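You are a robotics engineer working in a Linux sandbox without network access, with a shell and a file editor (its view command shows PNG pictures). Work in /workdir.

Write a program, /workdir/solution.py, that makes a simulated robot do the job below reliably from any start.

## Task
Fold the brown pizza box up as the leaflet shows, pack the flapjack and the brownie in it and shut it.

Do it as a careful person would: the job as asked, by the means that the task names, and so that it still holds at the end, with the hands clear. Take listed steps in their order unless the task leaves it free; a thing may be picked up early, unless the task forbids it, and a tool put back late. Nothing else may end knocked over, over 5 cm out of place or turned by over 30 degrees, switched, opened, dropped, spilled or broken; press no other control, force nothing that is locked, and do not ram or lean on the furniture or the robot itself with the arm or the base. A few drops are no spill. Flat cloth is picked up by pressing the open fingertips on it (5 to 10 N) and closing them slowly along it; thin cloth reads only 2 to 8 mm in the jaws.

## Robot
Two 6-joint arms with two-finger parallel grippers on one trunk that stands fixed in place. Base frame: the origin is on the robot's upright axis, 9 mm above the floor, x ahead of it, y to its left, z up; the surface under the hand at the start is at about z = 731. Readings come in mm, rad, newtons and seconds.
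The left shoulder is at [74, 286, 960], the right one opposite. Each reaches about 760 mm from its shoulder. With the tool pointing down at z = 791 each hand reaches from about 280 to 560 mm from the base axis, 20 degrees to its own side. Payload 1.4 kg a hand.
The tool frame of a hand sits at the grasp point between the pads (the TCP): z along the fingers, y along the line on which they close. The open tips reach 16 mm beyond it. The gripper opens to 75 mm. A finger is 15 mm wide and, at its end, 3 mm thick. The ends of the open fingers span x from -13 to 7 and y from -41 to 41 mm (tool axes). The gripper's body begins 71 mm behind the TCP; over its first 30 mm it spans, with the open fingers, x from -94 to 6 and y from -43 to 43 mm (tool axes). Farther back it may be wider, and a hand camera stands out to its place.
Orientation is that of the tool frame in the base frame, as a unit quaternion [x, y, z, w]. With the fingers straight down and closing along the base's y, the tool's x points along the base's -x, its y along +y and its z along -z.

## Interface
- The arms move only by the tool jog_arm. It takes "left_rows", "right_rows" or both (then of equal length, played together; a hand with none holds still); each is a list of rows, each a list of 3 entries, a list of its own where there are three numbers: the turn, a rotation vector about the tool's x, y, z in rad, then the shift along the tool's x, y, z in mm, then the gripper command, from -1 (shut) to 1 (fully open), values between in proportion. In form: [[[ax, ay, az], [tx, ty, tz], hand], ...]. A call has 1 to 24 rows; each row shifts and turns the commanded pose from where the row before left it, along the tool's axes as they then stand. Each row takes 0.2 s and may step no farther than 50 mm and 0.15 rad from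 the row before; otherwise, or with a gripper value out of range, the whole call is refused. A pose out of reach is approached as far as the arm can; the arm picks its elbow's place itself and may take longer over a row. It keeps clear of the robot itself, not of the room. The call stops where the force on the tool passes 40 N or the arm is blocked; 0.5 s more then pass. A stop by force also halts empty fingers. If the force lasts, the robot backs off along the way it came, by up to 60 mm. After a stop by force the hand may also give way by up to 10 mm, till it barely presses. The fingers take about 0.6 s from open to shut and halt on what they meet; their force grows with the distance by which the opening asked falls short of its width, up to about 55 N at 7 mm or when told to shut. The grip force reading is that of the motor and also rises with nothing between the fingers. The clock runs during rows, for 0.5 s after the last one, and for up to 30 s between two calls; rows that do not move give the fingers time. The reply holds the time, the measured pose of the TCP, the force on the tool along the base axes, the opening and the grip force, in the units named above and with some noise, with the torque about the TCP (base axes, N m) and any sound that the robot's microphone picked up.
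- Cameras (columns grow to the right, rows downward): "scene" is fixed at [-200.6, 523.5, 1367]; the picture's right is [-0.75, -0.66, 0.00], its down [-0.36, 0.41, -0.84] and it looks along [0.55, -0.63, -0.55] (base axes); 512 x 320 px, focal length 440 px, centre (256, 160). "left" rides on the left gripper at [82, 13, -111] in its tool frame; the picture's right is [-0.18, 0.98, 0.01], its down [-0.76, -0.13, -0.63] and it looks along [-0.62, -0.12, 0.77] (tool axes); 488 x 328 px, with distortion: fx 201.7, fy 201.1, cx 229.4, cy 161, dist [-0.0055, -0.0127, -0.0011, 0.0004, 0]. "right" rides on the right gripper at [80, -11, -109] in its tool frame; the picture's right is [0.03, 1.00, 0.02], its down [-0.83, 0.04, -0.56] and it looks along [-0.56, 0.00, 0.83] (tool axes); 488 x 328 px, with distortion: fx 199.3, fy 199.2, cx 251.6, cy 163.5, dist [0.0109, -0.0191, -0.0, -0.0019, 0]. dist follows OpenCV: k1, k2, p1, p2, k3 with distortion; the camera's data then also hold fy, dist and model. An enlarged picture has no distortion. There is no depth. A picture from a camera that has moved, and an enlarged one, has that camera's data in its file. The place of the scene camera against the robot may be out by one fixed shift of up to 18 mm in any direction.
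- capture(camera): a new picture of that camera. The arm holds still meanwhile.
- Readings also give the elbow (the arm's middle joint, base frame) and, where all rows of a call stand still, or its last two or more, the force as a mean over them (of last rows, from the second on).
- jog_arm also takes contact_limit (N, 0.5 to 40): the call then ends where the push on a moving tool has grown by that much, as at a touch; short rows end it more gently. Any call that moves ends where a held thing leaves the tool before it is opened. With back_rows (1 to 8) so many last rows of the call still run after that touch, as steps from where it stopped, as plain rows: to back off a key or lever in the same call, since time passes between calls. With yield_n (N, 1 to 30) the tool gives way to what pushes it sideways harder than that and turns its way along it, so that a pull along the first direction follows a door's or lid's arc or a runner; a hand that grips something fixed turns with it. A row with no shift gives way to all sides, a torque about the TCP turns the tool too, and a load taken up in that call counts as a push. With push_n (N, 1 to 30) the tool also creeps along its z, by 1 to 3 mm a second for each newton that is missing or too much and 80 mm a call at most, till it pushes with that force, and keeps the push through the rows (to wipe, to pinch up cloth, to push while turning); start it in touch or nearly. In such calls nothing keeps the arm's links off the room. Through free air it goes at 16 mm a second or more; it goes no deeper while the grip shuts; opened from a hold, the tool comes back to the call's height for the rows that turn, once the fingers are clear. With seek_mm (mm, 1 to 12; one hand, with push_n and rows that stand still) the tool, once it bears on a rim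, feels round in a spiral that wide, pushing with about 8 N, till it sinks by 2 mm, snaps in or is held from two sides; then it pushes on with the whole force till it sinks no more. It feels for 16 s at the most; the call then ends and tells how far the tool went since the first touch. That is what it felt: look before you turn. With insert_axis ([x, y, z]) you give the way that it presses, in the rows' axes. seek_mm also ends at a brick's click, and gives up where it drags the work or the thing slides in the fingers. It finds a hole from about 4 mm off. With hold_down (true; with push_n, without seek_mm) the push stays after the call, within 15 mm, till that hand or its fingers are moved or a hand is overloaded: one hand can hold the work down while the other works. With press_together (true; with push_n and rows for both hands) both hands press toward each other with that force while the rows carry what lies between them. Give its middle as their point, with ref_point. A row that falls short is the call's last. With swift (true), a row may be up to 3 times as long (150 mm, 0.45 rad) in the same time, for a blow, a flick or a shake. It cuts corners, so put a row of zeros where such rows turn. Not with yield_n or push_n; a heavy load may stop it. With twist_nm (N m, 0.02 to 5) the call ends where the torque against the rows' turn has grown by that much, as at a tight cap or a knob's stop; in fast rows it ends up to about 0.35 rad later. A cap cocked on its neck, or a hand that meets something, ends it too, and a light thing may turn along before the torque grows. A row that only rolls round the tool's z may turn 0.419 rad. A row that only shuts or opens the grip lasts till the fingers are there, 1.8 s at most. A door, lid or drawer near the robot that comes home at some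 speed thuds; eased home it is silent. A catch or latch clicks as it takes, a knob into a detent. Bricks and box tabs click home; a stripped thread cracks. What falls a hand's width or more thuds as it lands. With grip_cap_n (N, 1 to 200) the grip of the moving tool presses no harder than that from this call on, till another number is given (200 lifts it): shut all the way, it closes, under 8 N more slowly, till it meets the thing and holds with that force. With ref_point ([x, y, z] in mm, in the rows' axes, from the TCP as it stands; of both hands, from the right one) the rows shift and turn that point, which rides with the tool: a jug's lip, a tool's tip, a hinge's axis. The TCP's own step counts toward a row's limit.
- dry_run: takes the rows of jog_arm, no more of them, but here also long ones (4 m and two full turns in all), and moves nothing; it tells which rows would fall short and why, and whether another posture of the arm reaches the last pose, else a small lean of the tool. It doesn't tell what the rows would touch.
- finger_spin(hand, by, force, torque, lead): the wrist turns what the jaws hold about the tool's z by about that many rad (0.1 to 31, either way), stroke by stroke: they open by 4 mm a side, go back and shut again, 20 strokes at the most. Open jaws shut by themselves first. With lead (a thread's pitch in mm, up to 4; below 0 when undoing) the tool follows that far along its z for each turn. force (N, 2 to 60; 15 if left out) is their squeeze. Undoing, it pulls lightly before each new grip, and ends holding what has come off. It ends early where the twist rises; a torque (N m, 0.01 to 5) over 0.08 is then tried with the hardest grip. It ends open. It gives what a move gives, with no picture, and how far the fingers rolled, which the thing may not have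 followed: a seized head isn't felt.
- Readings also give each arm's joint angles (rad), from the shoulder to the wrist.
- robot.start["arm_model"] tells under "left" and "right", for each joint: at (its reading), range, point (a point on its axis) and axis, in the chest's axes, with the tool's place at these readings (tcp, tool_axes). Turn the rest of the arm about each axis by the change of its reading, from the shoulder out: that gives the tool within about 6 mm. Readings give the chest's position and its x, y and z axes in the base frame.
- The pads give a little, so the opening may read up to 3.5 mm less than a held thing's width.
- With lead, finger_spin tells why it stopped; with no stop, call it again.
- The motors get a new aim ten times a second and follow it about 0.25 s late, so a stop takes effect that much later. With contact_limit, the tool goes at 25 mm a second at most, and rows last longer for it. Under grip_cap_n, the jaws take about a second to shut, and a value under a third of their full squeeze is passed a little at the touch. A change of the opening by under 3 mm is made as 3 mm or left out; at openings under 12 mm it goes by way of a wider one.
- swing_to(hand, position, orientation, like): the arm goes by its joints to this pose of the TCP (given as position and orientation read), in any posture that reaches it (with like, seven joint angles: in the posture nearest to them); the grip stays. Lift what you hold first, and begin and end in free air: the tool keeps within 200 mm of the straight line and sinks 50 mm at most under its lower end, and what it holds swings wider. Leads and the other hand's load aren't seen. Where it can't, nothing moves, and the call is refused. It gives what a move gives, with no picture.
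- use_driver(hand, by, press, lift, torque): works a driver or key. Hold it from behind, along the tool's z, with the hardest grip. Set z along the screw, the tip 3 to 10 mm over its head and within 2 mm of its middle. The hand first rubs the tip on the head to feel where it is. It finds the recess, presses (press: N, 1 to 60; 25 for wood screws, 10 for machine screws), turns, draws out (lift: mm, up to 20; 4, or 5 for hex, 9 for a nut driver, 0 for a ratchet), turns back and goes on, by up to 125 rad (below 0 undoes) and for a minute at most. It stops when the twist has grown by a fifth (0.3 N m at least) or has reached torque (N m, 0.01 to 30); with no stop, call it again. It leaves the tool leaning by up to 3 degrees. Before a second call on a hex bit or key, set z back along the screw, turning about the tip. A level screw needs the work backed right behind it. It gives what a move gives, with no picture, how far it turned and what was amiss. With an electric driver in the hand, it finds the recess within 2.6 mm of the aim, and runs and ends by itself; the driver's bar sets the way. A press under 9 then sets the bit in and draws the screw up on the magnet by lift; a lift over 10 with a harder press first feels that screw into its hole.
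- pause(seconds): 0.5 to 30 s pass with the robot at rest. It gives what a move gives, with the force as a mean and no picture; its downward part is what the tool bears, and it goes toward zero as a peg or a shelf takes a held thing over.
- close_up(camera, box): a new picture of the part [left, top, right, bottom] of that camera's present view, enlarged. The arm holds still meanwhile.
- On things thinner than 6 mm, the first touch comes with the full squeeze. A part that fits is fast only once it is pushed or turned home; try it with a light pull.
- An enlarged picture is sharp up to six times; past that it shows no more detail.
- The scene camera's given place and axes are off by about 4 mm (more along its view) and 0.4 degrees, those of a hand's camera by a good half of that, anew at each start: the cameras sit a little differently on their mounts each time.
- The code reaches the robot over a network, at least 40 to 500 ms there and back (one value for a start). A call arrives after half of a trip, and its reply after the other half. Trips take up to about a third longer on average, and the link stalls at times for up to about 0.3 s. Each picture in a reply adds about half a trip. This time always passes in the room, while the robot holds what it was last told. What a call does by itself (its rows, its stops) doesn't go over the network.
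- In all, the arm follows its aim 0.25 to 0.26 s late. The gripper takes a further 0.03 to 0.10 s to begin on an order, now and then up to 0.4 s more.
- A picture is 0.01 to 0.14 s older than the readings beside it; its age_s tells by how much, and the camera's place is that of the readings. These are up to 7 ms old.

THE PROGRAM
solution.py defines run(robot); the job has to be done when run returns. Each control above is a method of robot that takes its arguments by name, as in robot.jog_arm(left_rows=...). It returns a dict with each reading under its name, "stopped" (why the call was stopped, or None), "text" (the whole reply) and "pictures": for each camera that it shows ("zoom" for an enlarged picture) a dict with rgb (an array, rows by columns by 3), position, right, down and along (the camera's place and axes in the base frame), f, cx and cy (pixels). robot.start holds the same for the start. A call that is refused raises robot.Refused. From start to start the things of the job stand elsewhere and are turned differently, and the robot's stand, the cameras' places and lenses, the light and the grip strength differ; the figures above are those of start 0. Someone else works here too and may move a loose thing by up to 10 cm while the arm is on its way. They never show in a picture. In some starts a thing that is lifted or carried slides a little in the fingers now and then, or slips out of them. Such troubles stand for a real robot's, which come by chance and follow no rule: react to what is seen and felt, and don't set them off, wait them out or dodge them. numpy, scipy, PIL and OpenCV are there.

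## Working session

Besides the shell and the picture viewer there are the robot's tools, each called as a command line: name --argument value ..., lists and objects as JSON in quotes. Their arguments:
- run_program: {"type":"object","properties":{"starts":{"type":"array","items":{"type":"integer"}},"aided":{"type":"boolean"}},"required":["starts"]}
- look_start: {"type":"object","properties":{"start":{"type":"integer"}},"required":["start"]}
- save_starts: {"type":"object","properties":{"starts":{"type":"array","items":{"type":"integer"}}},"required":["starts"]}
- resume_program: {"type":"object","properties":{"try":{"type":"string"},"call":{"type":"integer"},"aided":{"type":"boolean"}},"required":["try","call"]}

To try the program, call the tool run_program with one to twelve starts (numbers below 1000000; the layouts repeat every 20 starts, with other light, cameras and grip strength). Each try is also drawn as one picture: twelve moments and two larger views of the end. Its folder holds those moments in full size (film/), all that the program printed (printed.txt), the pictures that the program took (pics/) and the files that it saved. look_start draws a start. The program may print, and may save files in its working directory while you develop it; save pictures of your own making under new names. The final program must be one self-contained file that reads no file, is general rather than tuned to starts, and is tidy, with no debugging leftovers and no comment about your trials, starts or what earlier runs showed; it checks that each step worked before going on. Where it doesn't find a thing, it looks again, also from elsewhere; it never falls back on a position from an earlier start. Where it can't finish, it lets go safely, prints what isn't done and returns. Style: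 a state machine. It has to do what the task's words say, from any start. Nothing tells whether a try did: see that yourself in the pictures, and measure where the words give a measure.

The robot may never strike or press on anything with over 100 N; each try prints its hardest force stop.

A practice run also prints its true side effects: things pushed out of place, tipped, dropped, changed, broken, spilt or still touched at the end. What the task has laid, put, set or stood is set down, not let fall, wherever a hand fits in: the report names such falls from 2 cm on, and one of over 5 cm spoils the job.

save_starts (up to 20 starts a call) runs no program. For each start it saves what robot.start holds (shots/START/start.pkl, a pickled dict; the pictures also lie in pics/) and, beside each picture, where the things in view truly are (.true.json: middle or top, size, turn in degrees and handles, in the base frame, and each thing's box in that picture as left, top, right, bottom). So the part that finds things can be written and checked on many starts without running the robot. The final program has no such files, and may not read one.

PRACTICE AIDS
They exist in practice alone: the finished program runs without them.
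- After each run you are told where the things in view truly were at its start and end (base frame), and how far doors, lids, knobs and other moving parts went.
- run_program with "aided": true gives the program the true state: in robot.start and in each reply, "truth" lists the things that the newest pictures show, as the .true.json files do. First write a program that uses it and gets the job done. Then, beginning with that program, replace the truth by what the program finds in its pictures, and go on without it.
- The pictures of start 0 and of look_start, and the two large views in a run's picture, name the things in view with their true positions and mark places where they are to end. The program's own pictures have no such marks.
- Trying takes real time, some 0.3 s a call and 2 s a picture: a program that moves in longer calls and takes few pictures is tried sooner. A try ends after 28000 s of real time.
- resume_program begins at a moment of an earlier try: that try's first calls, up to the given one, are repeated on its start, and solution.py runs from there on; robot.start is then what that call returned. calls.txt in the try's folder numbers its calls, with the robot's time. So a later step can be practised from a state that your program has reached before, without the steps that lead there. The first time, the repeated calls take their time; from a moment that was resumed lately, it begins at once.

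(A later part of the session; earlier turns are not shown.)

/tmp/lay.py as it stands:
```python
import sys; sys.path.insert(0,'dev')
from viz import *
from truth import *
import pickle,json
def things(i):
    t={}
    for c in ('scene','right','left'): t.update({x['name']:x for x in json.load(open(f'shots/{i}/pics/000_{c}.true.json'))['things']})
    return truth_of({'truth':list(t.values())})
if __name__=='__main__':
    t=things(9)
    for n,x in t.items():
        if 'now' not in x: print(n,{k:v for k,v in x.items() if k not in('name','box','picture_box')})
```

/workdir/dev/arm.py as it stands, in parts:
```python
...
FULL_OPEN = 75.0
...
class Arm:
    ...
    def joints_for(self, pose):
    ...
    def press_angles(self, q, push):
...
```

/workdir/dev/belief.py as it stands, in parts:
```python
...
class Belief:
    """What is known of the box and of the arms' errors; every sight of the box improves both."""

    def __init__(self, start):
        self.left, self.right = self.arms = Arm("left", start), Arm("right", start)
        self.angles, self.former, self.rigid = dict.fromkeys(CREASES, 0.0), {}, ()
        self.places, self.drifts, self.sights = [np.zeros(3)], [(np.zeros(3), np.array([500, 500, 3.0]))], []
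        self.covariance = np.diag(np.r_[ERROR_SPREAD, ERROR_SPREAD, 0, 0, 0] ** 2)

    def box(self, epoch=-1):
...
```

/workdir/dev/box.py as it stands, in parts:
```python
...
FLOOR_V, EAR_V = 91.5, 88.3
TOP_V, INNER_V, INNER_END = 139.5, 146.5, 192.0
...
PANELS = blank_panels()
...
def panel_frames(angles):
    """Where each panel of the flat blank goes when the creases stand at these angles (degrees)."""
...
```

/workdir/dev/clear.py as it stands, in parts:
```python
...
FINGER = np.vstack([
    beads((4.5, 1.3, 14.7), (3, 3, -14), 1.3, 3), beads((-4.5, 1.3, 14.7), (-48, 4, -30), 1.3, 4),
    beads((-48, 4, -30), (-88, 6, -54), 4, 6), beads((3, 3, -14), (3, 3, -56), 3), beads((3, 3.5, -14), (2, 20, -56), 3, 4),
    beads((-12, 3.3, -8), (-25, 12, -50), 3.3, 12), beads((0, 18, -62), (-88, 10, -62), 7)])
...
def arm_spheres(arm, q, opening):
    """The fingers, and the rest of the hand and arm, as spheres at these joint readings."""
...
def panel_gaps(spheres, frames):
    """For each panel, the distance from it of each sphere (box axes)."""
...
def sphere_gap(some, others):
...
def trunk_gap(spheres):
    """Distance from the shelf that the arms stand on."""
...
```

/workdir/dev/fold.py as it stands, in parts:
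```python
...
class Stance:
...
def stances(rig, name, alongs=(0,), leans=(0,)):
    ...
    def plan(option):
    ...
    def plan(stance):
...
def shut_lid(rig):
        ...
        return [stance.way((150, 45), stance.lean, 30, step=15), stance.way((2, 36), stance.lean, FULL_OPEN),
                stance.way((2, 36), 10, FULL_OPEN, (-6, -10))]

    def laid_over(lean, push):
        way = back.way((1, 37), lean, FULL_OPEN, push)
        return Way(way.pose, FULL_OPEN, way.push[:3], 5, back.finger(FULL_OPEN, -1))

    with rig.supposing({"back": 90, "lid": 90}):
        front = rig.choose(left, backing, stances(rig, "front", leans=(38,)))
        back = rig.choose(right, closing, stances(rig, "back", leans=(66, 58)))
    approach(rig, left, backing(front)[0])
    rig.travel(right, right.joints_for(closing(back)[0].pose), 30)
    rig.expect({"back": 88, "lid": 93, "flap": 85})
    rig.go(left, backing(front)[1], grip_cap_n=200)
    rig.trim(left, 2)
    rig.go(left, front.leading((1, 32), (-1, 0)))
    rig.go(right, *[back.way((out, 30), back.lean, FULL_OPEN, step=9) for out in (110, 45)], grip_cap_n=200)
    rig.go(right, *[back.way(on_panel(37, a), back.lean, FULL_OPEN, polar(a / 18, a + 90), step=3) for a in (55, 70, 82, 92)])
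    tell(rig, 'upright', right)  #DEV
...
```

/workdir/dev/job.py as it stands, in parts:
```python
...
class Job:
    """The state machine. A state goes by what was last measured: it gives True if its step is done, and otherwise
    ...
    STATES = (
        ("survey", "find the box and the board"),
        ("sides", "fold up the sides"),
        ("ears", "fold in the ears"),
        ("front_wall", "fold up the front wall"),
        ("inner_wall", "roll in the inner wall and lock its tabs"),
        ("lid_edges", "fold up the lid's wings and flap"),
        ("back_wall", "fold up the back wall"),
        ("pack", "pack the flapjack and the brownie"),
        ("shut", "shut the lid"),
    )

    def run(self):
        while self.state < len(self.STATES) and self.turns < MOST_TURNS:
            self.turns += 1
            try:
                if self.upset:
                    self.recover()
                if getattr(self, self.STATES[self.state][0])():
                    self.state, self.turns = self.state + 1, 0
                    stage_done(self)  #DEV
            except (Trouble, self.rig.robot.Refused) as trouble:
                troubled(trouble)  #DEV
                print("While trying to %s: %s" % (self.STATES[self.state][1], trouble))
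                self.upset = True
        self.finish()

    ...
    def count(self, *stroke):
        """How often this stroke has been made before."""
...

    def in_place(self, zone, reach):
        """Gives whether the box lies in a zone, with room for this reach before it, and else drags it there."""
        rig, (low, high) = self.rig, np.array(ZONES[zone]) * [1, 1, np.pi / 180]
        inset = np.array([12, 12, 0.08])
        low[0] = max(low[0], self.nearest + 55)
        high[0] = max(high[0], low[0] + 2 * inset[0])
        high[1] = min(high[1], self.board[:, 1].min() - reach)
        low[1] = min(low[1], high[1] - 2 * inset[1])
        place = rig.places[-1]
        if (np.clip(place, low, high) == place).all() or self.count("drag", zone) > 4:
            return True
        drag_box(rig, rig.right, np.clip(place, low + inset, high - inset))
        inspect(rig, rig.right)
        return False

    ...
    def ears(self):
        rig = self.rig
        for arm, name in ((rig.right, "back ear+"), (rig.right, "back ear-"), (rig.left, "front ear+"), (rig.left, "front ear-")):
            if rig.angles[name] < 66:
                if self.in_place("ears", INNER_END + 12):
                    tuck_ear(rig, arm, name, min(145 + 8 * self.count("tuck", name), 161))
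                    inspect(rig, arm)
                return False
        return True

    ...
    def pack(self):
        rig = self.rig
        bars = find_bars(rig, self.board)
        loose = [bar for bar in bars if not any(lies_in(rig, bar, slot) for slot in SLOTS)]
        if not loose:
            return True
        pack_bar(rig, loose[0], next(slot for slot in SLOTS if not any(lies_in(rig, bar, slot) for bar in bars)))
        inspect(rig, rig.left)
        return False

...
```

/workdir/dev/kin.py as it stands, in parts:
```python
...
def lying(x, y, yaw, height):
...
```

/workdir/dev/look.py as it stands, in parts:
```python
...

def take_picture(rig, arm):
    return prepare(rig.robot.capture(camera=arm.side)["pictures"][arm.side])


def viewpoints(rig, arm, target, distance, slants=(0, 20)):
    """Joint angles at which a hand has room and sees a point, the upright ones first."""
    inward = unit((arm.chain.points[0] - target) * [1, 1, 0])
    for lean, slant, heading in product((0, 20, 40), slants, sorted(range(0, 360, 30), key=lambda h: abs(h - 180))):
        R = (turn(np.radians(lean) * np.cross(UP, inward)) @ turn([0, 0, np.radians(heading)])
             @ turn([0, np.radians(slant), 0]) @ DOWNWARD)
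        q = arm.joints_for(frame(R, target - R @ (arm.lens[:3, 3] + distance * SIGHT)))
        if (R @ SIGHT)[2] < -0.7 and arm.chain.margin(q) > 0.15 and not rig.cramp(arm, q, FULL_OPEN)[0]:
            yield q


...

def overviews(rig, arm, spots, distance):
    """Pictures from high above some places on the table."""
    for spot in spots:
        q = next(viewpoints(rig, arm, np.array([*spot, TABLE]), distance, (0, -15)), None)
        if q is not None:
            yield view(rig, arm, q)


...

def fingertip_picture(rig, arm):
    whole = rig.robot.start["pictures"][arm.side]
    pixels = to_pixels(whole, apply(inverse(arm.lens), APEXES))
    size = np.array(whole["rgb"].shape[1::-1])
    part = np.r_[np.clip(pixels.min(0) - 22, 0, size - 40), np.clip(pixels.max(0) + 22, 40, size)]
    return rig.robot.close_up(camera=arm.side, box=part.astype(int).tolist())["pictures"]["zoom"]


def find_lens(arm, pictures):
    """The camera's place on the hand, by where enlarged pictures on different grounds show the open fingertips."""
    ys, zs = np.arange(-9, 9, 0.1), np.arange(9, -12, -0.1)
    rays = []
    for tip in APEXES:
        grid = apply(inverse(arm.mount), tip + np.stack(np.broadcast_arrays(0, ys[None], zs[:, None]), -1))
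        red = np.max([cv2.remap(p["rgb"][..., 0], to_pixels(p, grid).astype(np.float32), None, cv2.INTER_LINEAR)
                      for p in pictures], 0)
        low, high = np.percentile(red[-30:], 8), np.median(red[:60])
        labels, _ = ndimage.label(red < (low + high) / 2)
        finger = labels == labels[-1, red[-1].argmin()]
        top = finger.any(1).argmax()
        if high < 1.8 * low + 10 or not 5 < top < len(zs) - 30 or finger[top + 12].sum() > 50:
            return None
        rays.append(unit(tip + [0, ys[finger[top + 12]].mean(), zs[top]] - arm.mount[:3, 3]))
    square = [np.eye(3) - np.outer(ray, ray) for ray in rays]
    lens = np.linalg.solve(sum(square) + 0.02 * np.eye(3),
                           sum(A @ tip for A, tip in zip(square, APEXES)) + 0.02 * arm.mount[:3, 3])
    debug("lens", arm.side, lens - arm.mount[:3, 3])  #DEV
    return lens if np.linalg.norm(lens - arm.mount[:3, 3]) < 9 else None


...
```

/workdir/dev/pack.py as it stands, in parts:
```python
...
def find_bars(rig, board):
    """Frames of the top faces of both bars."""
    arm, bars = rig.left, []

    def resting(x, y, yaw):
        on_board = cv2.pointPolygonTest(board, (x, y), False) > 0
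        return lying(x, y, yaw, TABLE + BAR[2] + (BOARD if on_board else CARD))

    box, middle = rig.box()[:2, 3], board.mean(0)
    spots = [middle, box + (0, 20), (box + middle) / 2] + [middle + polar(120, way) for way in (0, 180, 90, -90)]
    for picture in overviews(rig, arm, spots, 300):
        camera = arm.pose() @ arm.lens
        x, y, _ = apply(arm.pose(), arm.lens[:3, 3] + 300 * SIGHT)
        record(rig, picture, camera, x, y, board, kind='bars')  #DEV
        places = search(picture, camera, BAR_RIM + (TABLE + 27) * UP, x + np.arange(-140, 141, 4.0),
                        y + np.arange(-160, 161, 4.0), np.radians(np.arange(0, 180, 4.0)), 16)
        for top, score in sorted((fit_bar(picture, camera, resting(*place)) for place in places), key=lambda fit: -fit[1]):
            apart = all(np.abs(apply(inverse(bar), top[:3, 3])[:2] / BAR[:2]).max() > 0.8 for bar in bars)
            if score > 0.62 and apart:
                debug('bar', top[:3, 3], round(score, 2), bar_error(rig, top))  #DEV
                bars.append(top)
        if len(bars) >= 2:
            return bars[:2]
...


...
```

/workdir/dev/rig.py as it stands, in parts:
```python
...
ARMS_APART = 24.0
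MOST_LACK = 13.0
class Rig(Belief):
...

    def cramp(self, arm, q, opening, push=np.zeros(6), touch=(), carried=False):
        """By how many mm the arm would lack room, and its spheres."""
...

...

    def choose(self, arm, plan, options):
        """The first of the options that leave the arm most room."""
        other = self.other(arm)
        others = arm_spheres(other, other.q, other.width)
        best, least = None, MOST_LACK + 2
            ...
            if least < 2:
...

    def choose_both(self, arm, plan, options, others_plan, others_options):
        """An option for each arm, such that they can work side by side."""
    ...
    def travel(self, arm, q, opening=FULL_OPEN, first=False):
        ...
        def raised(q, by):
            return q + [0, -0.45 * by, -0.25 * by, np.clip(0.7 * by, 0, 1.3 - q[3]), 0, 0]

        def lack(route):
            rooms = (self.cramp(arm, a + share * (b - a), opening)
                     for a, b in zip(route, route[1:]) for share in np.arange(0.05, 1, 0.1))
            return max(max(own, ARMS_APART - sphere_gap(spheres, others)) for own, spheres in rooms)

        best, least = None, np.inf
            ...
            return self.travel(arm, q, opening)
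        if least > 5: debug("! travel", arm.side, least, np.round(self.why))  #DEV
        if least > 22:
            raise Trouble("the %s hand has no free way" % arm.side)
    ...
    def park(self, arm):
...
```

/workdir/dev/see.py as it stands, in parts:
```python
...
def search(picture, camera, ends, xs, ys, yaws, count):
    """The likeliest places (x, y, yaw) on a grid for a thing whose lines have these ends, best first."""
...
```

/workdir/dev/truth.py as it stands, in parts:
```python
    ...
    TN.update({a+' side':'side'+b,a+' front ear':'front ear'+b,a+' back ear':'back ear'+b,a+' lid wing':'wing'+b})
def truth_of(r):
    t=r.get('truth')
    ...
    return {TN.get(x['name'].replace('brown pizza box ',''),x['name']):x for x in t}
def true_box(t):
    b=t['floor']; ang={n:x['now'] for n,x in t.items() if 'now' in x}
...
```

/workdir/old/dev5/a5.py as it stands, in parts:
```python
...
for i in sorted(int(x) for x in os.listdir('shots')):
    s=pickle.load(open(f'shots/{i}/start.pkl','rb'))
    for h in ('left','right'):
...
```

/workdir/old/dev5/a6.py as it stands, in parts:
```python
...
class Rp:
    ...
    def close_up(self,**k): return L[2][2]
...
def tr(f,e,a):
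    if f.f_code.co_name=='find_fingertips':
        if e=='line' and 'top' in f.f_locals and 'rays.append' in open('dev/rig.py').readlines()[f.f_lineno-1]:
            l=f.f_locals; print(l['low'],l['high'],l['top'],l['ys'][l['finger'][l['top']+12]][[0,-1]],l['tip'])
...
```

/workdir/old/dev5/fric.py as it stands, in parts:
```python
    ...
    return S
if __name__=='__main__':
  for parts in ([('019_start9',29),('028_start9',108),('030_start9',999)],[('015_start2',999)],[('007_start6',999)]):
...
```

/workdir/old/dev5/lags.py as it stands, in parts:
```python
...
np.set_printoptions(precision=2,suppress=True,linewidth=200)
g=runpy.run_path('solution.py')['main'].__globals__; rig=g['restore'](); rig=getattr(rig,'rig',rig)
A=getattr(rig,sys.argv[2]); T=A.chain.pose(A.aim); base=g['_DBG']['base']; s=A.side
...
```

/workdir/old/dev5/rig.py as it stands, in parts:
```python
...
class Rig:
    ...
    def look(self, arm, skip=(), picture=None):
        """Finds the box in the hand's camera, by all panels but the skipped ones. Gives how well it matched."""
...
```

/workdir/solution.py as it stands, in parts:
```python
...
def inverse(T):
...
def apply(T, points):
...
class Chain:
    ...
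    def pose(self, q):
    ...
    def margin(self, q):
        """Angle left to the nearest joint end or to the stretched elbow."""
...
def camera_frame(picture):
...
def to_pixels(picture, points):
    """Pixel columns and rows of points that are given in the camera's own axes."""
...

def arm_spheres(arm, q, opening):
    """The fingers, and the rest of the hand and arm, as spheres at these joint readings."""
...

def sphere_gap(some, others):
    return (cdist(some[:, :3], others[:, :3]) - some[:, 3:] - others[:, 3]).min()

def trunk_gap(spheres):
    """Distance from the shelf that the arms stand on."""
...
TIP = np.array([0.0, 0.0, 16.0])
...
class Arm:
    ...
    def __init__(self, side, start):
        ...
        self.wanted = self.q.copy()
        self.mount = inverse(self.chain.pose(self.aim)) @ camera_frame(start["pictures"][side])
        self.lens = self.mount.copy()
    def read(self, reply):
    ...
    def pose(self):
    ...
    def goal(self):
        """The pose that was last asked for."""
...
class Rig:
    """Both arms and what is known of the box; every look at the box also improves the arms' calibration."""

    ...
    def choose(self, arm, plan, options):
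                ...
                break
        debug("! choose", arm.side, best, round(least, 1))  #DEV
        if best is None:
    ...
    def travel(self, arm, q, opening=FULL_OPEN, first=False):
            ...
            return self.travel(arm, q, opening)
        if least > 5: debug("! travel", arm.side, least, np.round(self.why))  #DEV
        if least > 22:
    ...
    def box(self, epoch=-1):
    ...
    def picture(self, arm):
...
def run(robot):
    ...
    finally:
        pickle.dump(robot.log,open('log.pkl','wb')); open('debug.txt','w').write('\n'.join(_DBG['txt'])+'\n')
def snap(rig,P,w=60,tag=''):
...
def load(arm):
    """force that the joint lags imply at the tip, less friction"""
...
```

```bash
cd /workdir && cat > dev/dbg.py <<'E'
from truth import *  #DEV
from viz import *  #DEV
from job import *  #DEV
import pickle, os, copy, time, zlib, base64, io, traceback
np.set_printoptions(precision=1, suppress=True, linewidth=200)
_DBG={'n':0,'txt':[],'robot':None,'rec':[],'base':0,'troubles':0}
CK=None; OPT={}
def now():
    R=_DBG['robot']; return _DBG['base']+len(R.log)-1 if R else 0
def debug(*a):
    _DBG['txt'].append(' '.join(map(str,('[%d]'%now(),)+a)))
    if _DBG['robot'] is None: print(_DBG['txt'][-1])
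class Log:
    def __init__(s,robot): s.r=robot; s.start=robot.start; s.Refused=robot.Refused; s.log=[('start',{},robot.start)]; s.truth=truth_of(robot.start); s.t=0
    def __getattr__(s,n):
        if n.startswith('__'): raise AttributeError(n)
        def f(**k):
            r=getattr(s.r,n)(**k); s.log.append((n,k,{**r,'pictures':{},'wall':time.time(),'cpu':time.process_time()})); s.truth=truth_of(r) or s.truth; s.t=r.get('time_s',s.t); return r
        return f
def _strip(o):
    if isinstance(o,dict): return {k:(np.zeros_like(v) if k=='rgb' else _strip(v)) for k,v in o.items()}
    return o
class _P(pickle.Pickler):
    def persistent_id(s,o):
        if isinstance(o,Log): return 'robot'
        if isinstance(o,type) and globals().get(o.__name__) is o and o.__module__==Log.__module__: return o.__name__
class _U(pickle.Unpickler):
    def persistent_load(s,p): return _DBG['robot'] if p=='robot' else globals()[p]
def save(state,name):
    R=_DBG['robot']
    if R is None: return
    f=io.BytesIO(); _P(f).dump((state,_strip(R.start),now(),_DBG.get('B0')))
    open('%s_%d.ck'%(name,now()),'wb').write(base64.b64encode(zlib.compress(f.getvalue())))
def restore():
    R=_DBG['robot']
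    if CK is None: return None
    state,start,_DBG['base'],_DBG['B0']=_U(io.BytesIO(zlib.decompress(base64.b64decode(CK)))).load()
    if R: R.start=start
    return state
class Stop(Exception): pass
def turn_begins(job):
    R=_DBG['robot']; name=job.STATES[job.state][0]
    debug('==',name,job.turns,'t=%.0f'%(R.t if R else 0))
    if job.board is not None: save(job,name)
    if job.turns>OPT.get('turns',99): raise Stop
def stage_done(job):
    snap(job.rig,(0,-60,30),300,job.STATES[job.state-1][0])
    if job.STATES[job.state-1][0]==OPT.get('until'): raise Stop
def troubled(e):
    debug('! TROUBLE',str(e)[:200],[f.name for f in traceback.extract_tb(e.__traceback__)[1:]]); _DBG['troubles']+=1
    if _DBG['troubles']>OPT.get('troubles',6): raise Stop
def run(robot):
    robot=_DBG['robot']=Log(robot)
    try: main(robot)
    except Stop: pass
    finally:
        L=robot.log; debug('end t=%.0f wall=%.0f cpu=%.0f'%(robot.t,L[-1][2]['wall']-L[1][2]['wall'],L[-1][2]['cpu']),time.strftime('%H:%M:%S',time.gmtime(L[1][2]['wall'])))
        pickle.dump(L,open('log.pkl','wb')); open('debug.txt','w').write('\n'.join(_DBG['txt'])+'\n')
        for k in range(0,len(_DBG['rec']),16): pickle.dump(_DBG['rec'][k:k+16],open('rec%02d.pkl'%(k//16),'wb'))
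def main(robot):
    job=restore() or Job(robot)
    if 'only' in OPT: job.STATES=[s for s in Job.STATES if s[0] in OPT['only'].split(',')]
    if CK: job.turns=0
    if 'do' in OPT: exec(OPT['do'])
    job.run()
def truth():
    R=_DBG['robot']; t=R.truth if R else {}
    return true_box(t) if 'floor' in t else (None,{n:x['now'] for n,x in t.items() if 'now' in x})
def record(rig,picture,*args,kind='box'):
    R=_DBG['robot']; P={k:v for k,v in picture.items() if k not in('log','free','drawn','bars')}
    _DBG['rec'].append(dict(kind=kind,call=now(),picture=P,args=copy.deepcopy(args),truth=R.truth,box=rig.box()))
def place_of(B): return np.r_[B[:2,3],np.degrees(np.arctan2(B[1,0],B[0,0]))]
def report(rig,arm,picture,base,bent):
    B,ang=truth(); m=lambda f:'%d/%.2f'%(len(f.match),f.match.mean() if len(f.match) else 0)
    A=' '.join('%s %.0f(%.0f)'%(n,a,ang.get(n,np.nan)) for n,a in bent.angles.items() if n in rig.former or abs(a-ang.get(n,a))>4)
    debug('look' if not rig.former else 'seen',arm.side[0],m(base),m(bent) if rig.former else '','d',np.degrees(np.linalg.norm(base.shift[:3])).round(1),np.linalg.norm(base.shift[3:]).round(1),place_of(rig.box()).round(),'' if B is None else (place_of(B)-place_of(rig.box())).round(),A)
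def bar_error(rig,top):
    t=_DBG['robot'].truth; B=truth()[0]; B=_DBG['Bl']=_DBG.get('Bl') if B is None else B
    E=[]
    for n in ('flapjack','brownie'):
        if n in t and B is not None:
            d=inverse(inverse(rig.box())@top)@inverse(B)@lying(*t[n]['centre'][:2],np.radians(t[n]['yaw']),t[n]['centre'][2]+10)
            E.append((np.linalg.norm(d[:3,3]),n,np.r_[d[:3,3],(place_of(d)[2]+90)%180-90]))
    return '%s %s'%min(E)[1:] if E else ''
def snap(rig,P,w=60,tag=''):
    if not _DBG['robot']: return
    s=rig.robot.start['pictures']['scene']; P=apply(rig.box(),P); c=apply(inverse(camera_frame(s)),P)
    x,y=to_pixels(s,c); w=w*s['f']/c[2]
    try: r=rig.robot.close_up(camera='scene',box=[max(0,int(x-w)),max(0,int(y-w*.625)),min(512,int(x+w)),min(320,int(y+w*.625))])
    except rig.robot.Refused: return
    im=r['pictures']['zoom']['rgb'][...,::-1]; im=(255*(im/255.)**.8).astype('uint8'); cv2.putText(im,'%d %s'%(now(),tag),(5,20),0,.6,(255,0,0),2); cv2.imwrite('sn%04d.jpg'%now(),im)
def tell(rig,tag='',arm=None):
    if not _DBG['robot']: return
    B,ang=truth(); o=[watch(rig)]
    if B is not None: o+=['box',(place_of(B)-place_of(rig.box())).round(),'tilt',_DBG['robot'].truth['floor'].get('tilt')]
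    if arm is not None:
        I=inverse(rig.box()); o+=['tip',apply(I@arm.pose(),TIP),'err',apply(I@arm.pose(),TIP)-apply(I@arm.goal(),TIP),'F',(I[:3,:3]@arm.force).round(),'w',arm.width]
    debug(tag,*o)
def watch(rig):
    if not _DBG['robot']: return ''
    ang=truth()[1]; names=list(rig.former)
    if 'top' in names: names+=['side+','side-','front ear+','front ear-']
    if 'lid' in names: names+=['wing+','wing-']
    return ' '.join('%.0f'%ang.get(n,np.nan) for n in names)
E
python3 - <<'E'
p='dev/job.py'; s=open(p).read()
s=s.replace("            self.turns += 1\n","            self.turns += 1\n            turn_begins(self)  #DEV\n")
open(p,'w').write(s)
E
cat > build.py <<'E'
"""build.py [final] [x.ck] [key=value ...] [-o file]"""
import sys,re,ast
args=sys.argv[1:]; final='final' in args
name=args[args.index('-o')+1] if '-o' in args else 'solution.py'
parts=['kin','box','clear','see','arm','belief','rig','look','fold','pack','job']+([] if final else ['truth','viz','dbg'])
TITLES=dict(kin='Poses and kinematics',box='The blank and the cameras',clear='Room for the arms',see='Finding things in pictures',arm='One arm',
  belief='What is known',rig='Both arms',look='Looking',fold='Folding strokes',pack='Packing',job='The job')
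imports=set(); out=[]
for p in parts:
    body=[]
    for l in open(f'dev/{p}.py'):
        if re.match(r'from \w+ import \*  #DEV',l) or (final and l.rstrip().endswith('#DEV')): continue
        if re.match(r'(import|from) ',l): imports.add(l); continue
        body.append(l)
    out.append('# '+'-'*4+' %s '%TITLES.get(p,p)+'-'*4+'\n\n'+''.join(body).strip('\n')+'\n')
std=lambda l:not re.search('numpy|scipy|cv2',l)
key=lambda l:(l.startswith('from'),l)
text=open('dev/head.txt').read()+''.join(sorted(filter(std,imports),key=key))+'\n'+''.join(sorted((l for l in imports if not std(l)),key=key))+'\n\n'+'\n\n'.join(out)
text=re.sub(r'\n\n\n+(?= )','\n\n',text)
for a in args:
    if a.endswith('.ck'): text+='CK=%r\n'%open(a).read(); print('resume at call',re.search(r'(\d+)\.ck',a)[1])
    elif '=' in a:
        k,v=a.split('=',1); text+='OPT[%r]=%r\n'%(k,int(v) if v.isdigit() else v)
ast.parse(text); open(name,'w').write(text)
E
cat > dev/head.txt <<'E'
"""Folds the brown pizza box as its leaflet shows, packs the flapjack and the brownie in it and shuts it.

The arms are soft and their readings are off, so both are first calibrated against the flat blank with their own
cameras. The state machine (class Job) then goes through the leaflet's steps. After each stroke the box is measured
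in a picture, and a stroke that fell short is made again.
"""
E
cat > mock.py <<'E'
"""Ideal-physics mock: mock.py [starts] ; imported by feasibility scripts"""
import sys,pickle,json,runpy,traceback,os,numpy as np
os.system('python3 build.py -o /tmp/mock_sol_%d.py'%os.getpid())
G=runpy.run_path('/tmp/mock_sol_%d.py'%os.getpid()); g=G['main'].__globals__; os.remove('/tmp/mock_sol_%d.py'%os.getpid())
class Mock:
    class Refused(Exception): pass
    def __init__(s,i):
        s.start=pickle.load(open(f'shots/{i}/start.pkl','rb')); t={}
        for c in ('scene','right','left'): t.update({x['name']:x for x in json.load(open(f'shots/{i}/pics/000_{c}.true.json'))['things']})
        s.T=g['truth_of']({'truth':list(t.values())})
N=[0]; WORST=[]; VERB=[True]
def send(self,rows,rest=1,**o):
    N[0]+=max(map(len,rows.values()))+rest+3
    for a,r in rows.items(): a.aim=r[-1][0]
    S=[g['arm_spheres'](a,a.wanted,a.opening) for a in self.arms]; d=(g['sphere_gap'](*S),min(g['trunk_gap'](g['arm_spheres'](a,a.aim,a.opening)) for a in self.arms))
    d+=(min(a.chain.margin(a.aim) for a in self.arms),); WORST.append(d)
    if VERB[0] and (d[0]<10 or d[1]<20 or d[2]<.03): print('close: hands %.0f trunk %.0f margin %.2f'%d,[f.name for f in traceback.extract_stack()[3:-2]])
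    for a in self.arms: a.q=a.wanted.copy(); a.width=a.opening if a.opening else 51
    self.heard='click'
R=g['Rig']; R.send=send; R.reset=R.trim=R.wait=lambda *a,**k:0
def take_in(rig,*a): rig.former={}; return True
R.take_in=take_in; g['take_picture']=g['record']=g['fingertip_picture']=g['bar_error']=lambda *a,**k:0
g['find_lens']=lambda arm,p:arm.lens[:3,3].copy()
def put(rig,x,y,yaw):
    rig.places=[np.array([x,y,yaw],float)]
def find_box(rig):
    B=g['true_box'](rig.robot.T)[0]; put(rig,*B[:2,3],np.arctan2(B[1,0],B[0,0]))
    for a in rig.arms: a.errors[5]=740-B[2,3]
    next(g['overviews'](rig,rig.right,[(340,-210)],400))
def find_board(rig):
    next(g['overviews'](rig,rig.left,[(370,160)],400))
    b=rig.robot.T['tray bake board']; return g['cv2'].boxPoints((b['centre'][:2],b['size'][:2],b['yaw']))
def find_bars(rig,board):
    if not hasattr(rig,'bars'): rig.bars=[g['lying'](*b['centre'][:2],np.radians(b['yaw']),770) for b in (rig.robot.T[n] for n in('flapjack','brownie'))]
    assert len(list(g['overviews'](rig,rig.left,[board.mean(0),rig.box()[:2,3]+(0,20)],300)))==2
    return rig.bars
PB=g['pack_bar']
def pack_bar(rig,bar,slot): PB(rig,bar,slot); bar[:]=rig.box()@g['lying'](slot,-2,np.pi/2,23)
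g.update(find_box=find_box,find_board=find_board,find_bars=find_bars,pack_bar=pack_bar,fit_bar=lambda p,c,b:(b,1))
D=g['debug']; LACK=[]
def debug(*a):
    if a[0]=='! choose': LACK.append(a[3])
    if a[0]=='! travel': LACK.append(a[2]-8)
    if VERB[0] and (isinstance(a[0],list) or (str(a[0]).startswith('!') and (VERB[0]>1 or a[0]!='! choose' or a[3]>8))): D(*a,traceback.extract_stack()[4].name)
g['debug']=debug; g['OPT']['troubles']=0
if __name__=='__main__':
    VERB[0]=1+('-v' in sys.argv)
    for i in filter(str.isdigit,sys.argv[1:]):
        N[0]=0
        try: g['main'](Mock(int(i))); print(i,'ok',N[0]*.2,'s')
        except g['Stop']: print(i,'stopped')
E
time python3 mock.py 9 -v 2>&1 | cut -c1-200 | tail -60
```

```text
Traceback (most recent call last):
  File "/workdir/mock.py", line 4, in <module>
    G=runpy.run_path('/tmp/mock_sol_%d.py'%os.getpid()); g=G['main'].__globals__; os.remove('/tmp/mock_sol_%d.py'%os.getpid())
  File "/tmp/mock_sol_7831.py", line 13, in <module>
    from see import *
ModuleNotFoundError: No module named 'see'
real	0m0.293s
user	0m0.323s
sys	0m0.036s
```

```bash
cd /workdir && sed -i '1s/.*/from see import *  #DEV/' dev/viz.py && time python3 mock.py 9 -v 2>&1 | cut -c1-200 | tail -60
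```

```text
[0] ! travel right 12.17880254494726 [ -29.  -84. -294. -294.    0.] find_box
[0] ! travel left 9.029014397583527 [  -2.  -61. -131. -132.    0.] calibrate
Traceback (most recent call last):
  File "/workdir/mock.py", line 50, in <module>
    try: g['main'](Mock(int(i))); print(i,'ok',N[0]*.2,'s')
         ~~~~~~~~~^^^^^^^^^^^^^^
  File "/tmp/mock_sol_7851.py", line 2043, in main
  File "/tmp/mock_sol_7851.py", line 1788, in run
  File "/tmp/mock_sol_7851.py", line 1861, in survey
  File "/workdir/mock.py", line 32, in find_board
    b=rig.robot.T['tray bake board']; return g['cv2'].boxPoints((b['centre'][:2],b['size'][:2],b['yaw']))
      ~~~~~~~~~~~^^^^^^^^^^^^^^^^^^^
KeyError: 'tray bake board'
real	0m3.346s
user	0m3.146s
sys	0m0.175s
```

```bash
cd /workdir && python3 - <<'E'
import sys; sys.path.insert(0,'/tmp')
from lay import *
import os
for i in range(20):
    js=[j for j in map(int,os.listdir('shots')) if j%20==i]
    t={}
    for j in js: t.update(things(j))
    print(i,[(n,x['centre'][:2],x['size'][:2],x['yaw']) for n,x in t.items() if 'board' in n or 'tray' in n])
E
```

```text
0 [('tray bake board', [329.0, 182.0], [167.0, 191.0], -68.0)]
1 [('tray bake board', [363.0, 171.0], [186.0, 194.0], -95.0)]
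2 []
3 [('tray bake board', [341.0, 110.0], [175.0, 209.0], -95.0)]
4 [('tray bake board', [317.0, 191.0], [177.0, 208.0], -80.0)]
5 [('tray bake board', [326.0, 164.0], [175.0, 191.0], -94.0)]
6 [('tray bake board', [360.0, 117.0], [173.0, 202.0], -82.0)]
7 [('tray bake board', [370.0, 126.0], [191.0, 210.0], -104.0)]
8 []
9 []
10 [('tray bake board', [325.0, 150.0], [187.0, 214.0], -107.0)]
11 [('tray bake board', [352.0, 195.0], [188.0, 200.0], -94.0)]
12 [('tray bake board', [274.0, 238.0], [185.0, 198.0], -54.0)]
13 [('tray bake board', [508.0, 191.0], [190.0, 188.0], -111.0)]
14 [('tray bake board', [395.0, 143.0], [174.0, 210.0], -84.0)]
15 [('tray bake board', [344.0, 225.0], [182.0, 212.0], -91.0)]
16 [('tray bake board', [368.0, 113.0], [184.0, 205.0], -95.0)]
17 [('tray bake board', [358.0, 192.0], [191.0, 194.0], -106.0)]
18 [('tray bake board', [354.0, 131.0], [166.0, 189.0], -82.0)]
19 [('tray bake board', [337.0, 176.0], [168.0, 206.0], -85.0)]
```

```bash
cd /workdir && python3 - <<'E'
p='mock.py'; s=open(p).read()
s=s.replace("b=rig.robot.T['tray bake board'];","T=rig.robot.T; b=T.get('tray bake board') or dict(centre=np.mean([T[n]['centre'] for n in('flapjack','brownie')],0).tolist(),size=[180,200],yaw=-90);")
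s=s.replace("D(*a,traceback.extract_stack()[4].name)","D(*a,[f.name for f in traceback.extract_stack()[4:-2]])")
open(p,'w').write(s)
p='dev/rig.py'; s=open(p).read()
s=s.replace('''        if least > 5: debug("! travel", arm.side, least, np.round(self.why))  #DEV
''','''        if least > 7: debug("! travel", arm.side, round(least), max([max(self.cramp(arm, a + t * (b - a), opening)[0], 0), i, round(t, 2), np.argmax(self.why).item()] for i, (a, b) in enumerate(zip(best, best[1:])) for t in np.arange(0.05, 1, 0.1).tolist()))  #DEV
''')
open(p,'w').write(s)
E
time python3 mock.py 9 -v 2>&1 | cut -c1-200 | tail -60
```

```text
[0] ! travel right 12 [np.float64(12.17880254494726), 0, 0.05, 0] ['find_box', 'overviews', 'view']
[0] ! travel left 9 [0, 0, 0.95, 4] ['calibrate', 'next_view']
[0] ! choose right ('side+', 0, 0, -1, 0) 0.0 ['<genexpr>', 'stands', 'pry', 'pry_up']
[0] ! choose right (('side+', -55, 0, 1, 12), ((-45, 60), 65, 0, -1)) 0.2 49 29 ['<genexpr>', 'stands', 'bend_over', 'take_stand']
[0] ! choose right ((0, -40), -90, 0, 1) 0.0 ['<genexpr>', 'stands', 'in_place', 'drag_box']
[0] ! choose right ('side-', 0, 0, 1, 0) 0.0 ['<genexpr>', 'stands', 'pry', 'pry_up']
[0] ! choose right (('side-', -55, -10, -1, 12), ((0, 75), 115, 15, -1)) 1.2 50 34 ['<genexpr>', 'stands', 'bend_over', 'take_stand']
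[0] ! choose right ((0, -40), -90, 0, 1) 0.0 ['in_place', 'drag_box']
[0] ! choose right ((180, 0), ((0, 55), 65, 0, 1)) 0.7 16 23 ['tuck_ear', 'take_stand']
[0] ! choose right ((120, 0), ((0, 55), 90, 15, -1)) 0.7 15 23 ['tuck_ear', 'take_stand']
[0] ! choose left ((60, 25), ((0, -55), -40, 0, 1)) 1.8 3 23 ['tuck_ear', 'take_stand']
[0] ! choose left ((240, 15), ((0, -55), -90, 0, -1)) 0.9 17 23 ['tuck_ear', 'take_stand']
[0] ! choose right None 15.0 ['pry', 'pry_up']
[0] ! TROUBLE the right hand has no room to work ['front_wall', 'pry', 'pry_up', 'choose'] []
9 stopped
real	0m9.844s
user	0m10.244s
sys	0m0.108s
```

```bash
cd /workdir && python3 - <<'E'
p='dev/rig.py'; s=open(p).read()
a=s.index("    def cramp("); b=s.index("    def choose(self")
s=s[:a]+'''    def cramp(self, spheres, touch=()):
        """By how many mm an arm would lack room from the robot, the table and the box."""
        local = np.c_[apply(inverse(self.box()), spheres[:, :3]), spheres[:, 3]]
        fingers, frames = 2 * len(FINGER), panel_frames(self.angles)
        gaps = panel_gaps(local, frames)
        standing = [gaps[name][:fingers].min() for name, T in frames.items()
                    if touch is not None and name not in touch and T[2, 2] < 0.98]
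        lacks = [40 - trunk_gap(spheres), 14 - min(gap[fingers:].min() for gap in gaps.values()),
                 16 - (local[fingers:, 2] - local[fingers:, 3]).min(), 2 * (9 - min(standing, default=9))]
        self.why = lacks  #DEV
        return max(0, *lacks)

    def rate(self, arm, plan, options):
        """(lack of room, option, spheres) for each option whose waypoints, plan(option), the arm can reach."""
        for rank, option in enumerate(options):
            worst, filled = 0, []
            for way in plan(option):
                q = arm.joints_for(way.pose)
                aim = q + arm.press_angles(q, way.push)
                worst = max(worst, 120 * (0.15 - min(arm.chain.margin(q), 0.1 + arm.chain.margin(aim))))
                if worst <= MOST_LACK:
                    spheres = arm_spheres(arm, q, way.opening)
                    filled.append(spheres[spheres[:, 3] > 3.5])
                    worst = max(worst, 0 if way.carried else self.cramp(spheres, way.touch),
                                40 - trunk_gap(arm_spheres(arm, aim, way.opening)) if way.push.any() else 0)
                if worst > MOST_LACK:
                    if os.environ.get('WHY'): print(option, len(filled), round(worst), np.round(self.why))  #DEV
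                    break
            else:
                yield worst + 2 * rank / len(options), option, np.vstack(filled)

'''+s[b:]
s=s.replace('''            return q + [0, -0.45 * by, -0.25 * by, np.clip(0.7 * by, 0, 1.3 - q[3]), 0, 0]
''','''            return q + [0, -min(0.45 * by, q[1] - 0.1), -0.25 * by, min(0.7 * by, 1.3 - q[3]), 0, 0]
''')
s=s.replace('''            rooms = (self.cramp(arm, a + share * (b - a), opening)
                     for a, b in zip(route, route[1:]) for share in np.arange(0.05, 1, 0.1))
            return max(max(own, ARMS_APART - sphere_gap(spheres, others)) for own, spheres in rooms)
''','''            passed = (arm_spheres(arm, a + share * (b - a), opening)
                      for a, b in zip(route, route[1:]) for share in np.arange(0.05, 1, 0.1))
            return max(max(self.cramp(spheres), ARMS_APART - sphere_gap(spheres, others)) for spheres in passed)
''')
s=s.replace("max(self.cramp(arm, a + t * (b - a), opening)[0], 0)","round(self.cramp(arm_spheres(arm, a + t * (b - a), opening)))")
open(p,'w').write(s)
p='dev/look.py'; s=open(p).read()
s=s.replace("not rig.cramp(arm, q, FULL_OPEN)[0]","not rig.cramp(arm_spheres(arm, q, FULL_OPEN))")
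open(p,'w').write(s)
E
WHY=1 python3 mock.py 9 -v 2>&1 | cut -c1-200 | tail -22
```

```text
[0] ! choose left ((240, 15), ((0, -55), -90, 0, -1)) 0.9 17 23 ['tuck_ear', 'take_stand']
('inner', 0, 0, 1, 0) 0.0 -23.175584545731706
('inner', 0, 0, -1, 0) 0 40 [-119. -100. -147.    0.]
('inner', 0, 10, 1, 0) 8.953692141416367 -17.130284400588835
('inner', 0, 10, -1, 0) 0 47 [-143.  -85. -132.    0.]
('inner', 0, -10, 1, 0) 0.4444444444444444 -29.95349092591995
('inner', 0, -10, -1, 0) 0 35 [ -95. -111. -148.    0.]
('inner', 0, 20, 1, 0) 0 49 [ -95. -111. -148.    0.]
('inner', 0, 20, -1, 0) 0 56 [ -95. -111. -148.    0.]
('inner', 0, -20, 1, 0) 2 17 [-50. -18. -56.   0.]
('inner', 0, -20, -1, 0) 0 31 [-50. -18. -56.   0.]
('inner', 0, 30, 1, 0) 0 49 [-50. -18. -56.   0.]
('inner', 0, 30, -1, 0) 0 66 [-50. -18. -56.   0.]
('inner', 0, -30, 1, 0) 2 34 [-36.  -7. -48.   0.]
('inner', 0, -30, -1, 0) 0 28 [-36.  -7. -48.   0.]
('inner', 0, 40, 1, 0) 0 60 [-36.  -7. -48.   0.]
('inner', 0, 40, -1, 0) 0 77 [-36.  -7. -48.   0.]
('inner', 0, -40, 1, 0) 13.904257069896808 -41.733707090499635
('inner', 0, -40, -1, 0) 0 27 [ -28.  -71. -103.    0.]
[0] ! choose right None 15.0 ['pry', 'pry_up']
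[0] ! TROUBLE the right hand has no room to work ['front_wall', 'pry', 'pry_up', 'choose'] []
9 stopped
```

```bash
cd /workdir && python3 - <<'E'
p='dev/rig.py'; s=open(p).read()
s=s.replace('''        """The first of the options that leave the arm most room."""
        other = self.other(arm)
''','''        """The first of the options that leave an arm most room to work alone; the other one is parked."""
        other = self.other(arm)
        self.park(other)
''')
open(p,'w').write(s)
p='dev/fold.py'; s=open(p).read()
s=s.replace('''        front = rig.choose(left, backing, stances(rig, "front", leans=(38,)))
        back = rig.choose(right, closing, stances(rig, "back", leans=(66, 58)))
''','''        front, back = rig.choose_both(left, backing, stances(rig, "front", leans=(38,)),
                                      closing, stances(rig, "back", leans=(66, 58)))
''')
open(p,'w').write(s)
E
python3 mock.py 9 -v 2>&1 | cut -c1-200 | tail -n +10
```

```text
[0] ! choose left ((60, 25), ((0, -55), -40, 0, 1)) 1.8 3 23 ['tuck_ear', 'take_stand']
[0] ! choose left ((240, 15), ((0, -55), -90, 0, -1)) 0.9 17 23 ['tuck_ear', 'take_stand']
[0] ! choose right ('inner', 0, 0, 1, 0) 0.0 ['pry', 'pry_up']
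[0] ! choose left (('front', 0, -10, 1, 24), ((0, -45), -40, 0, 1)) 0.5 4 74 ['lift_front', 'stand_before_front', 'take_stand']
[0] ! choose left (('front', 0, -10, 1, 24), ((0, -45), -40, 0, 1)) 0.5 4 74 ['raise_front', 'stand_before_front', 'take_stand']
[0] ! choose right ((0, -40), -90, 0, -1) 0.0 ['in_place', 'drag_box']
[0] ! choose left (('front', -55, 0, 1, 24), ((0, -125), -90, 0, 1)) 0.3 4 77 ['roll_and_lock', 'stand_before_front', 'take_stand']
[0] ! choose right ('wing+', 0, 0, 1, 0) 0.0 ['<genexpr>', 'stands', 'pry', 'pry_up']
[0] ! choose right (('wing+', 0, 0, 1, 12), ((-45, -175), 90, 40, -1)) 1.5 61 8 ['<genexpr>', 'stands', 'bend_over', 'take_stand']
[0] ! choose right ('wing-', 0, -20, -1, 0) 0.9 ['<genexpr>', 'stands', 'pry', 'pry_up']
[0] ! choose right (('wing-', 0, 0, -1, 12), ((35, -180), 115, 50, -1)) 14.7 90 3 ['<genexpr>', 'stands', 'bend_over', 'take_stand']
[0] ! choose right ('flap', 0, 0, -1, 0) 0.0 ['stands', 'pry', 'pry_up']
[0] ! choose right (('flap', 0, 0, -1, 12), ((-35, -200), 90, 50, -1)) 14.6 23 2 ['stands', 'bend_over', 'take_stand']
[0] ! choose right (('back', 0, 10, -1, 46), ((0, 12), 40, 0, -1)) 0.7 7 23 ['lift_lid', 'take_stand']
[0] ! choose right (('back', 0, 20, -1, 54), ((0, 12), 90, 50, -1)) 14.4 7 1 ['raise_back', 'take_stand']
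[0] ! choose left (24, 0, 0) 5.2 ['pack_bar', 'pack_bar']
[0] ! choose left (12, 0, 0) 3.3 ['pack_bar', 'pack_bar']
[0] ! choose left (('front', 0, 0, 1, 38), ('back', 0, 0, -1, 58)) 0.2 7 10 ['shut_lid']
The box is folded, packed and shut.
9 ok 951.4000000000001 s
```

```bash
cd /workdir && python3 - <<'E'
import re
p='dev/job.py'; s=open(p).read()
s=s.replace('''    def in_place(self, zone, reach):
        """Gives whether the box lies in a zone, with room for this reach before it, and else drags it there."""
''','''    def in_place(self, zone):
        """Gives whether the box lies in a zone, and else drags it there; but never up to the board, and never
        with its floor much nearer to the table's edge than the blank lay."""
''')
s=s.replace("        inset = np.array([12, 12, 0.08])\n","""        inset = np.array([12, 12, 0.08])
        reach = 20 + max(apply(T, [(*corner, 0) for corner in PANELS[name][3]])[:, 1].max()
                         for name, T in panel_frames(rig.angles).items())
""")
s=re.sub(r', (INNER_END|FLOOR_V) \+ \d+\)',')',s)
s=s.replace("zone, reach)","zone)")
s=s.replace('''        bars = find_bars(rig, self.board)
''','''        if not self.strokes["pack",] and not self.in_place("lid"):
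            return False
        self.count("pack")
        bars = find_bars(rig, self.board)
''')
open(p,'w').write(s)
E
python3 mock.py 0 13 2>&1 | cut -c1-200 | tail; python3 build.py only=survey,pack turns=6 troubles=3
```

```text
0 stopped
[0] ! travel left 20 [0, 0, 0.95, 3] ['calibrate', 'next_view']
[0] ! choose right (('wing-', 0, 0, -1, 12), ((35, -180), 115, 50, -1)) 12.2 88 3 ['<genexpr>', 'stands', 'bend_over', 'take_stand']
[0] ! choose right (('flap', 0, 0, -1, 12), ((-35, -200), 90, 50, -1)) 12.2 22 2 ['stands', 'bend_over', 'take_stand']
close: hands 250 trunk 111 margin -0.00 ['back_wall', 'lift_lid', 'lift_off', 'go']
close: hands 263 trunk 144 margin -0.00 ['back_wall', 'lift_lid', 'lift_off', 'go']
[0] ! choose right (('back', 0, 20, -1, 54), ((0, 12), 90, 50, -1)) 11.9 7 1 ['raise_back', 'take_stand']
[0] [0.21, 1.14, 0.48, 1.56, 1.36, -1.73] ['pack_bar', 'pack_bar', 'hover', 'travel']
[0] ! TROUBLE the left hand can't reach ['pack', 'pack_bar', 'pack_bar', 'hover', 'travel', 'play'] []
13 stopped
```

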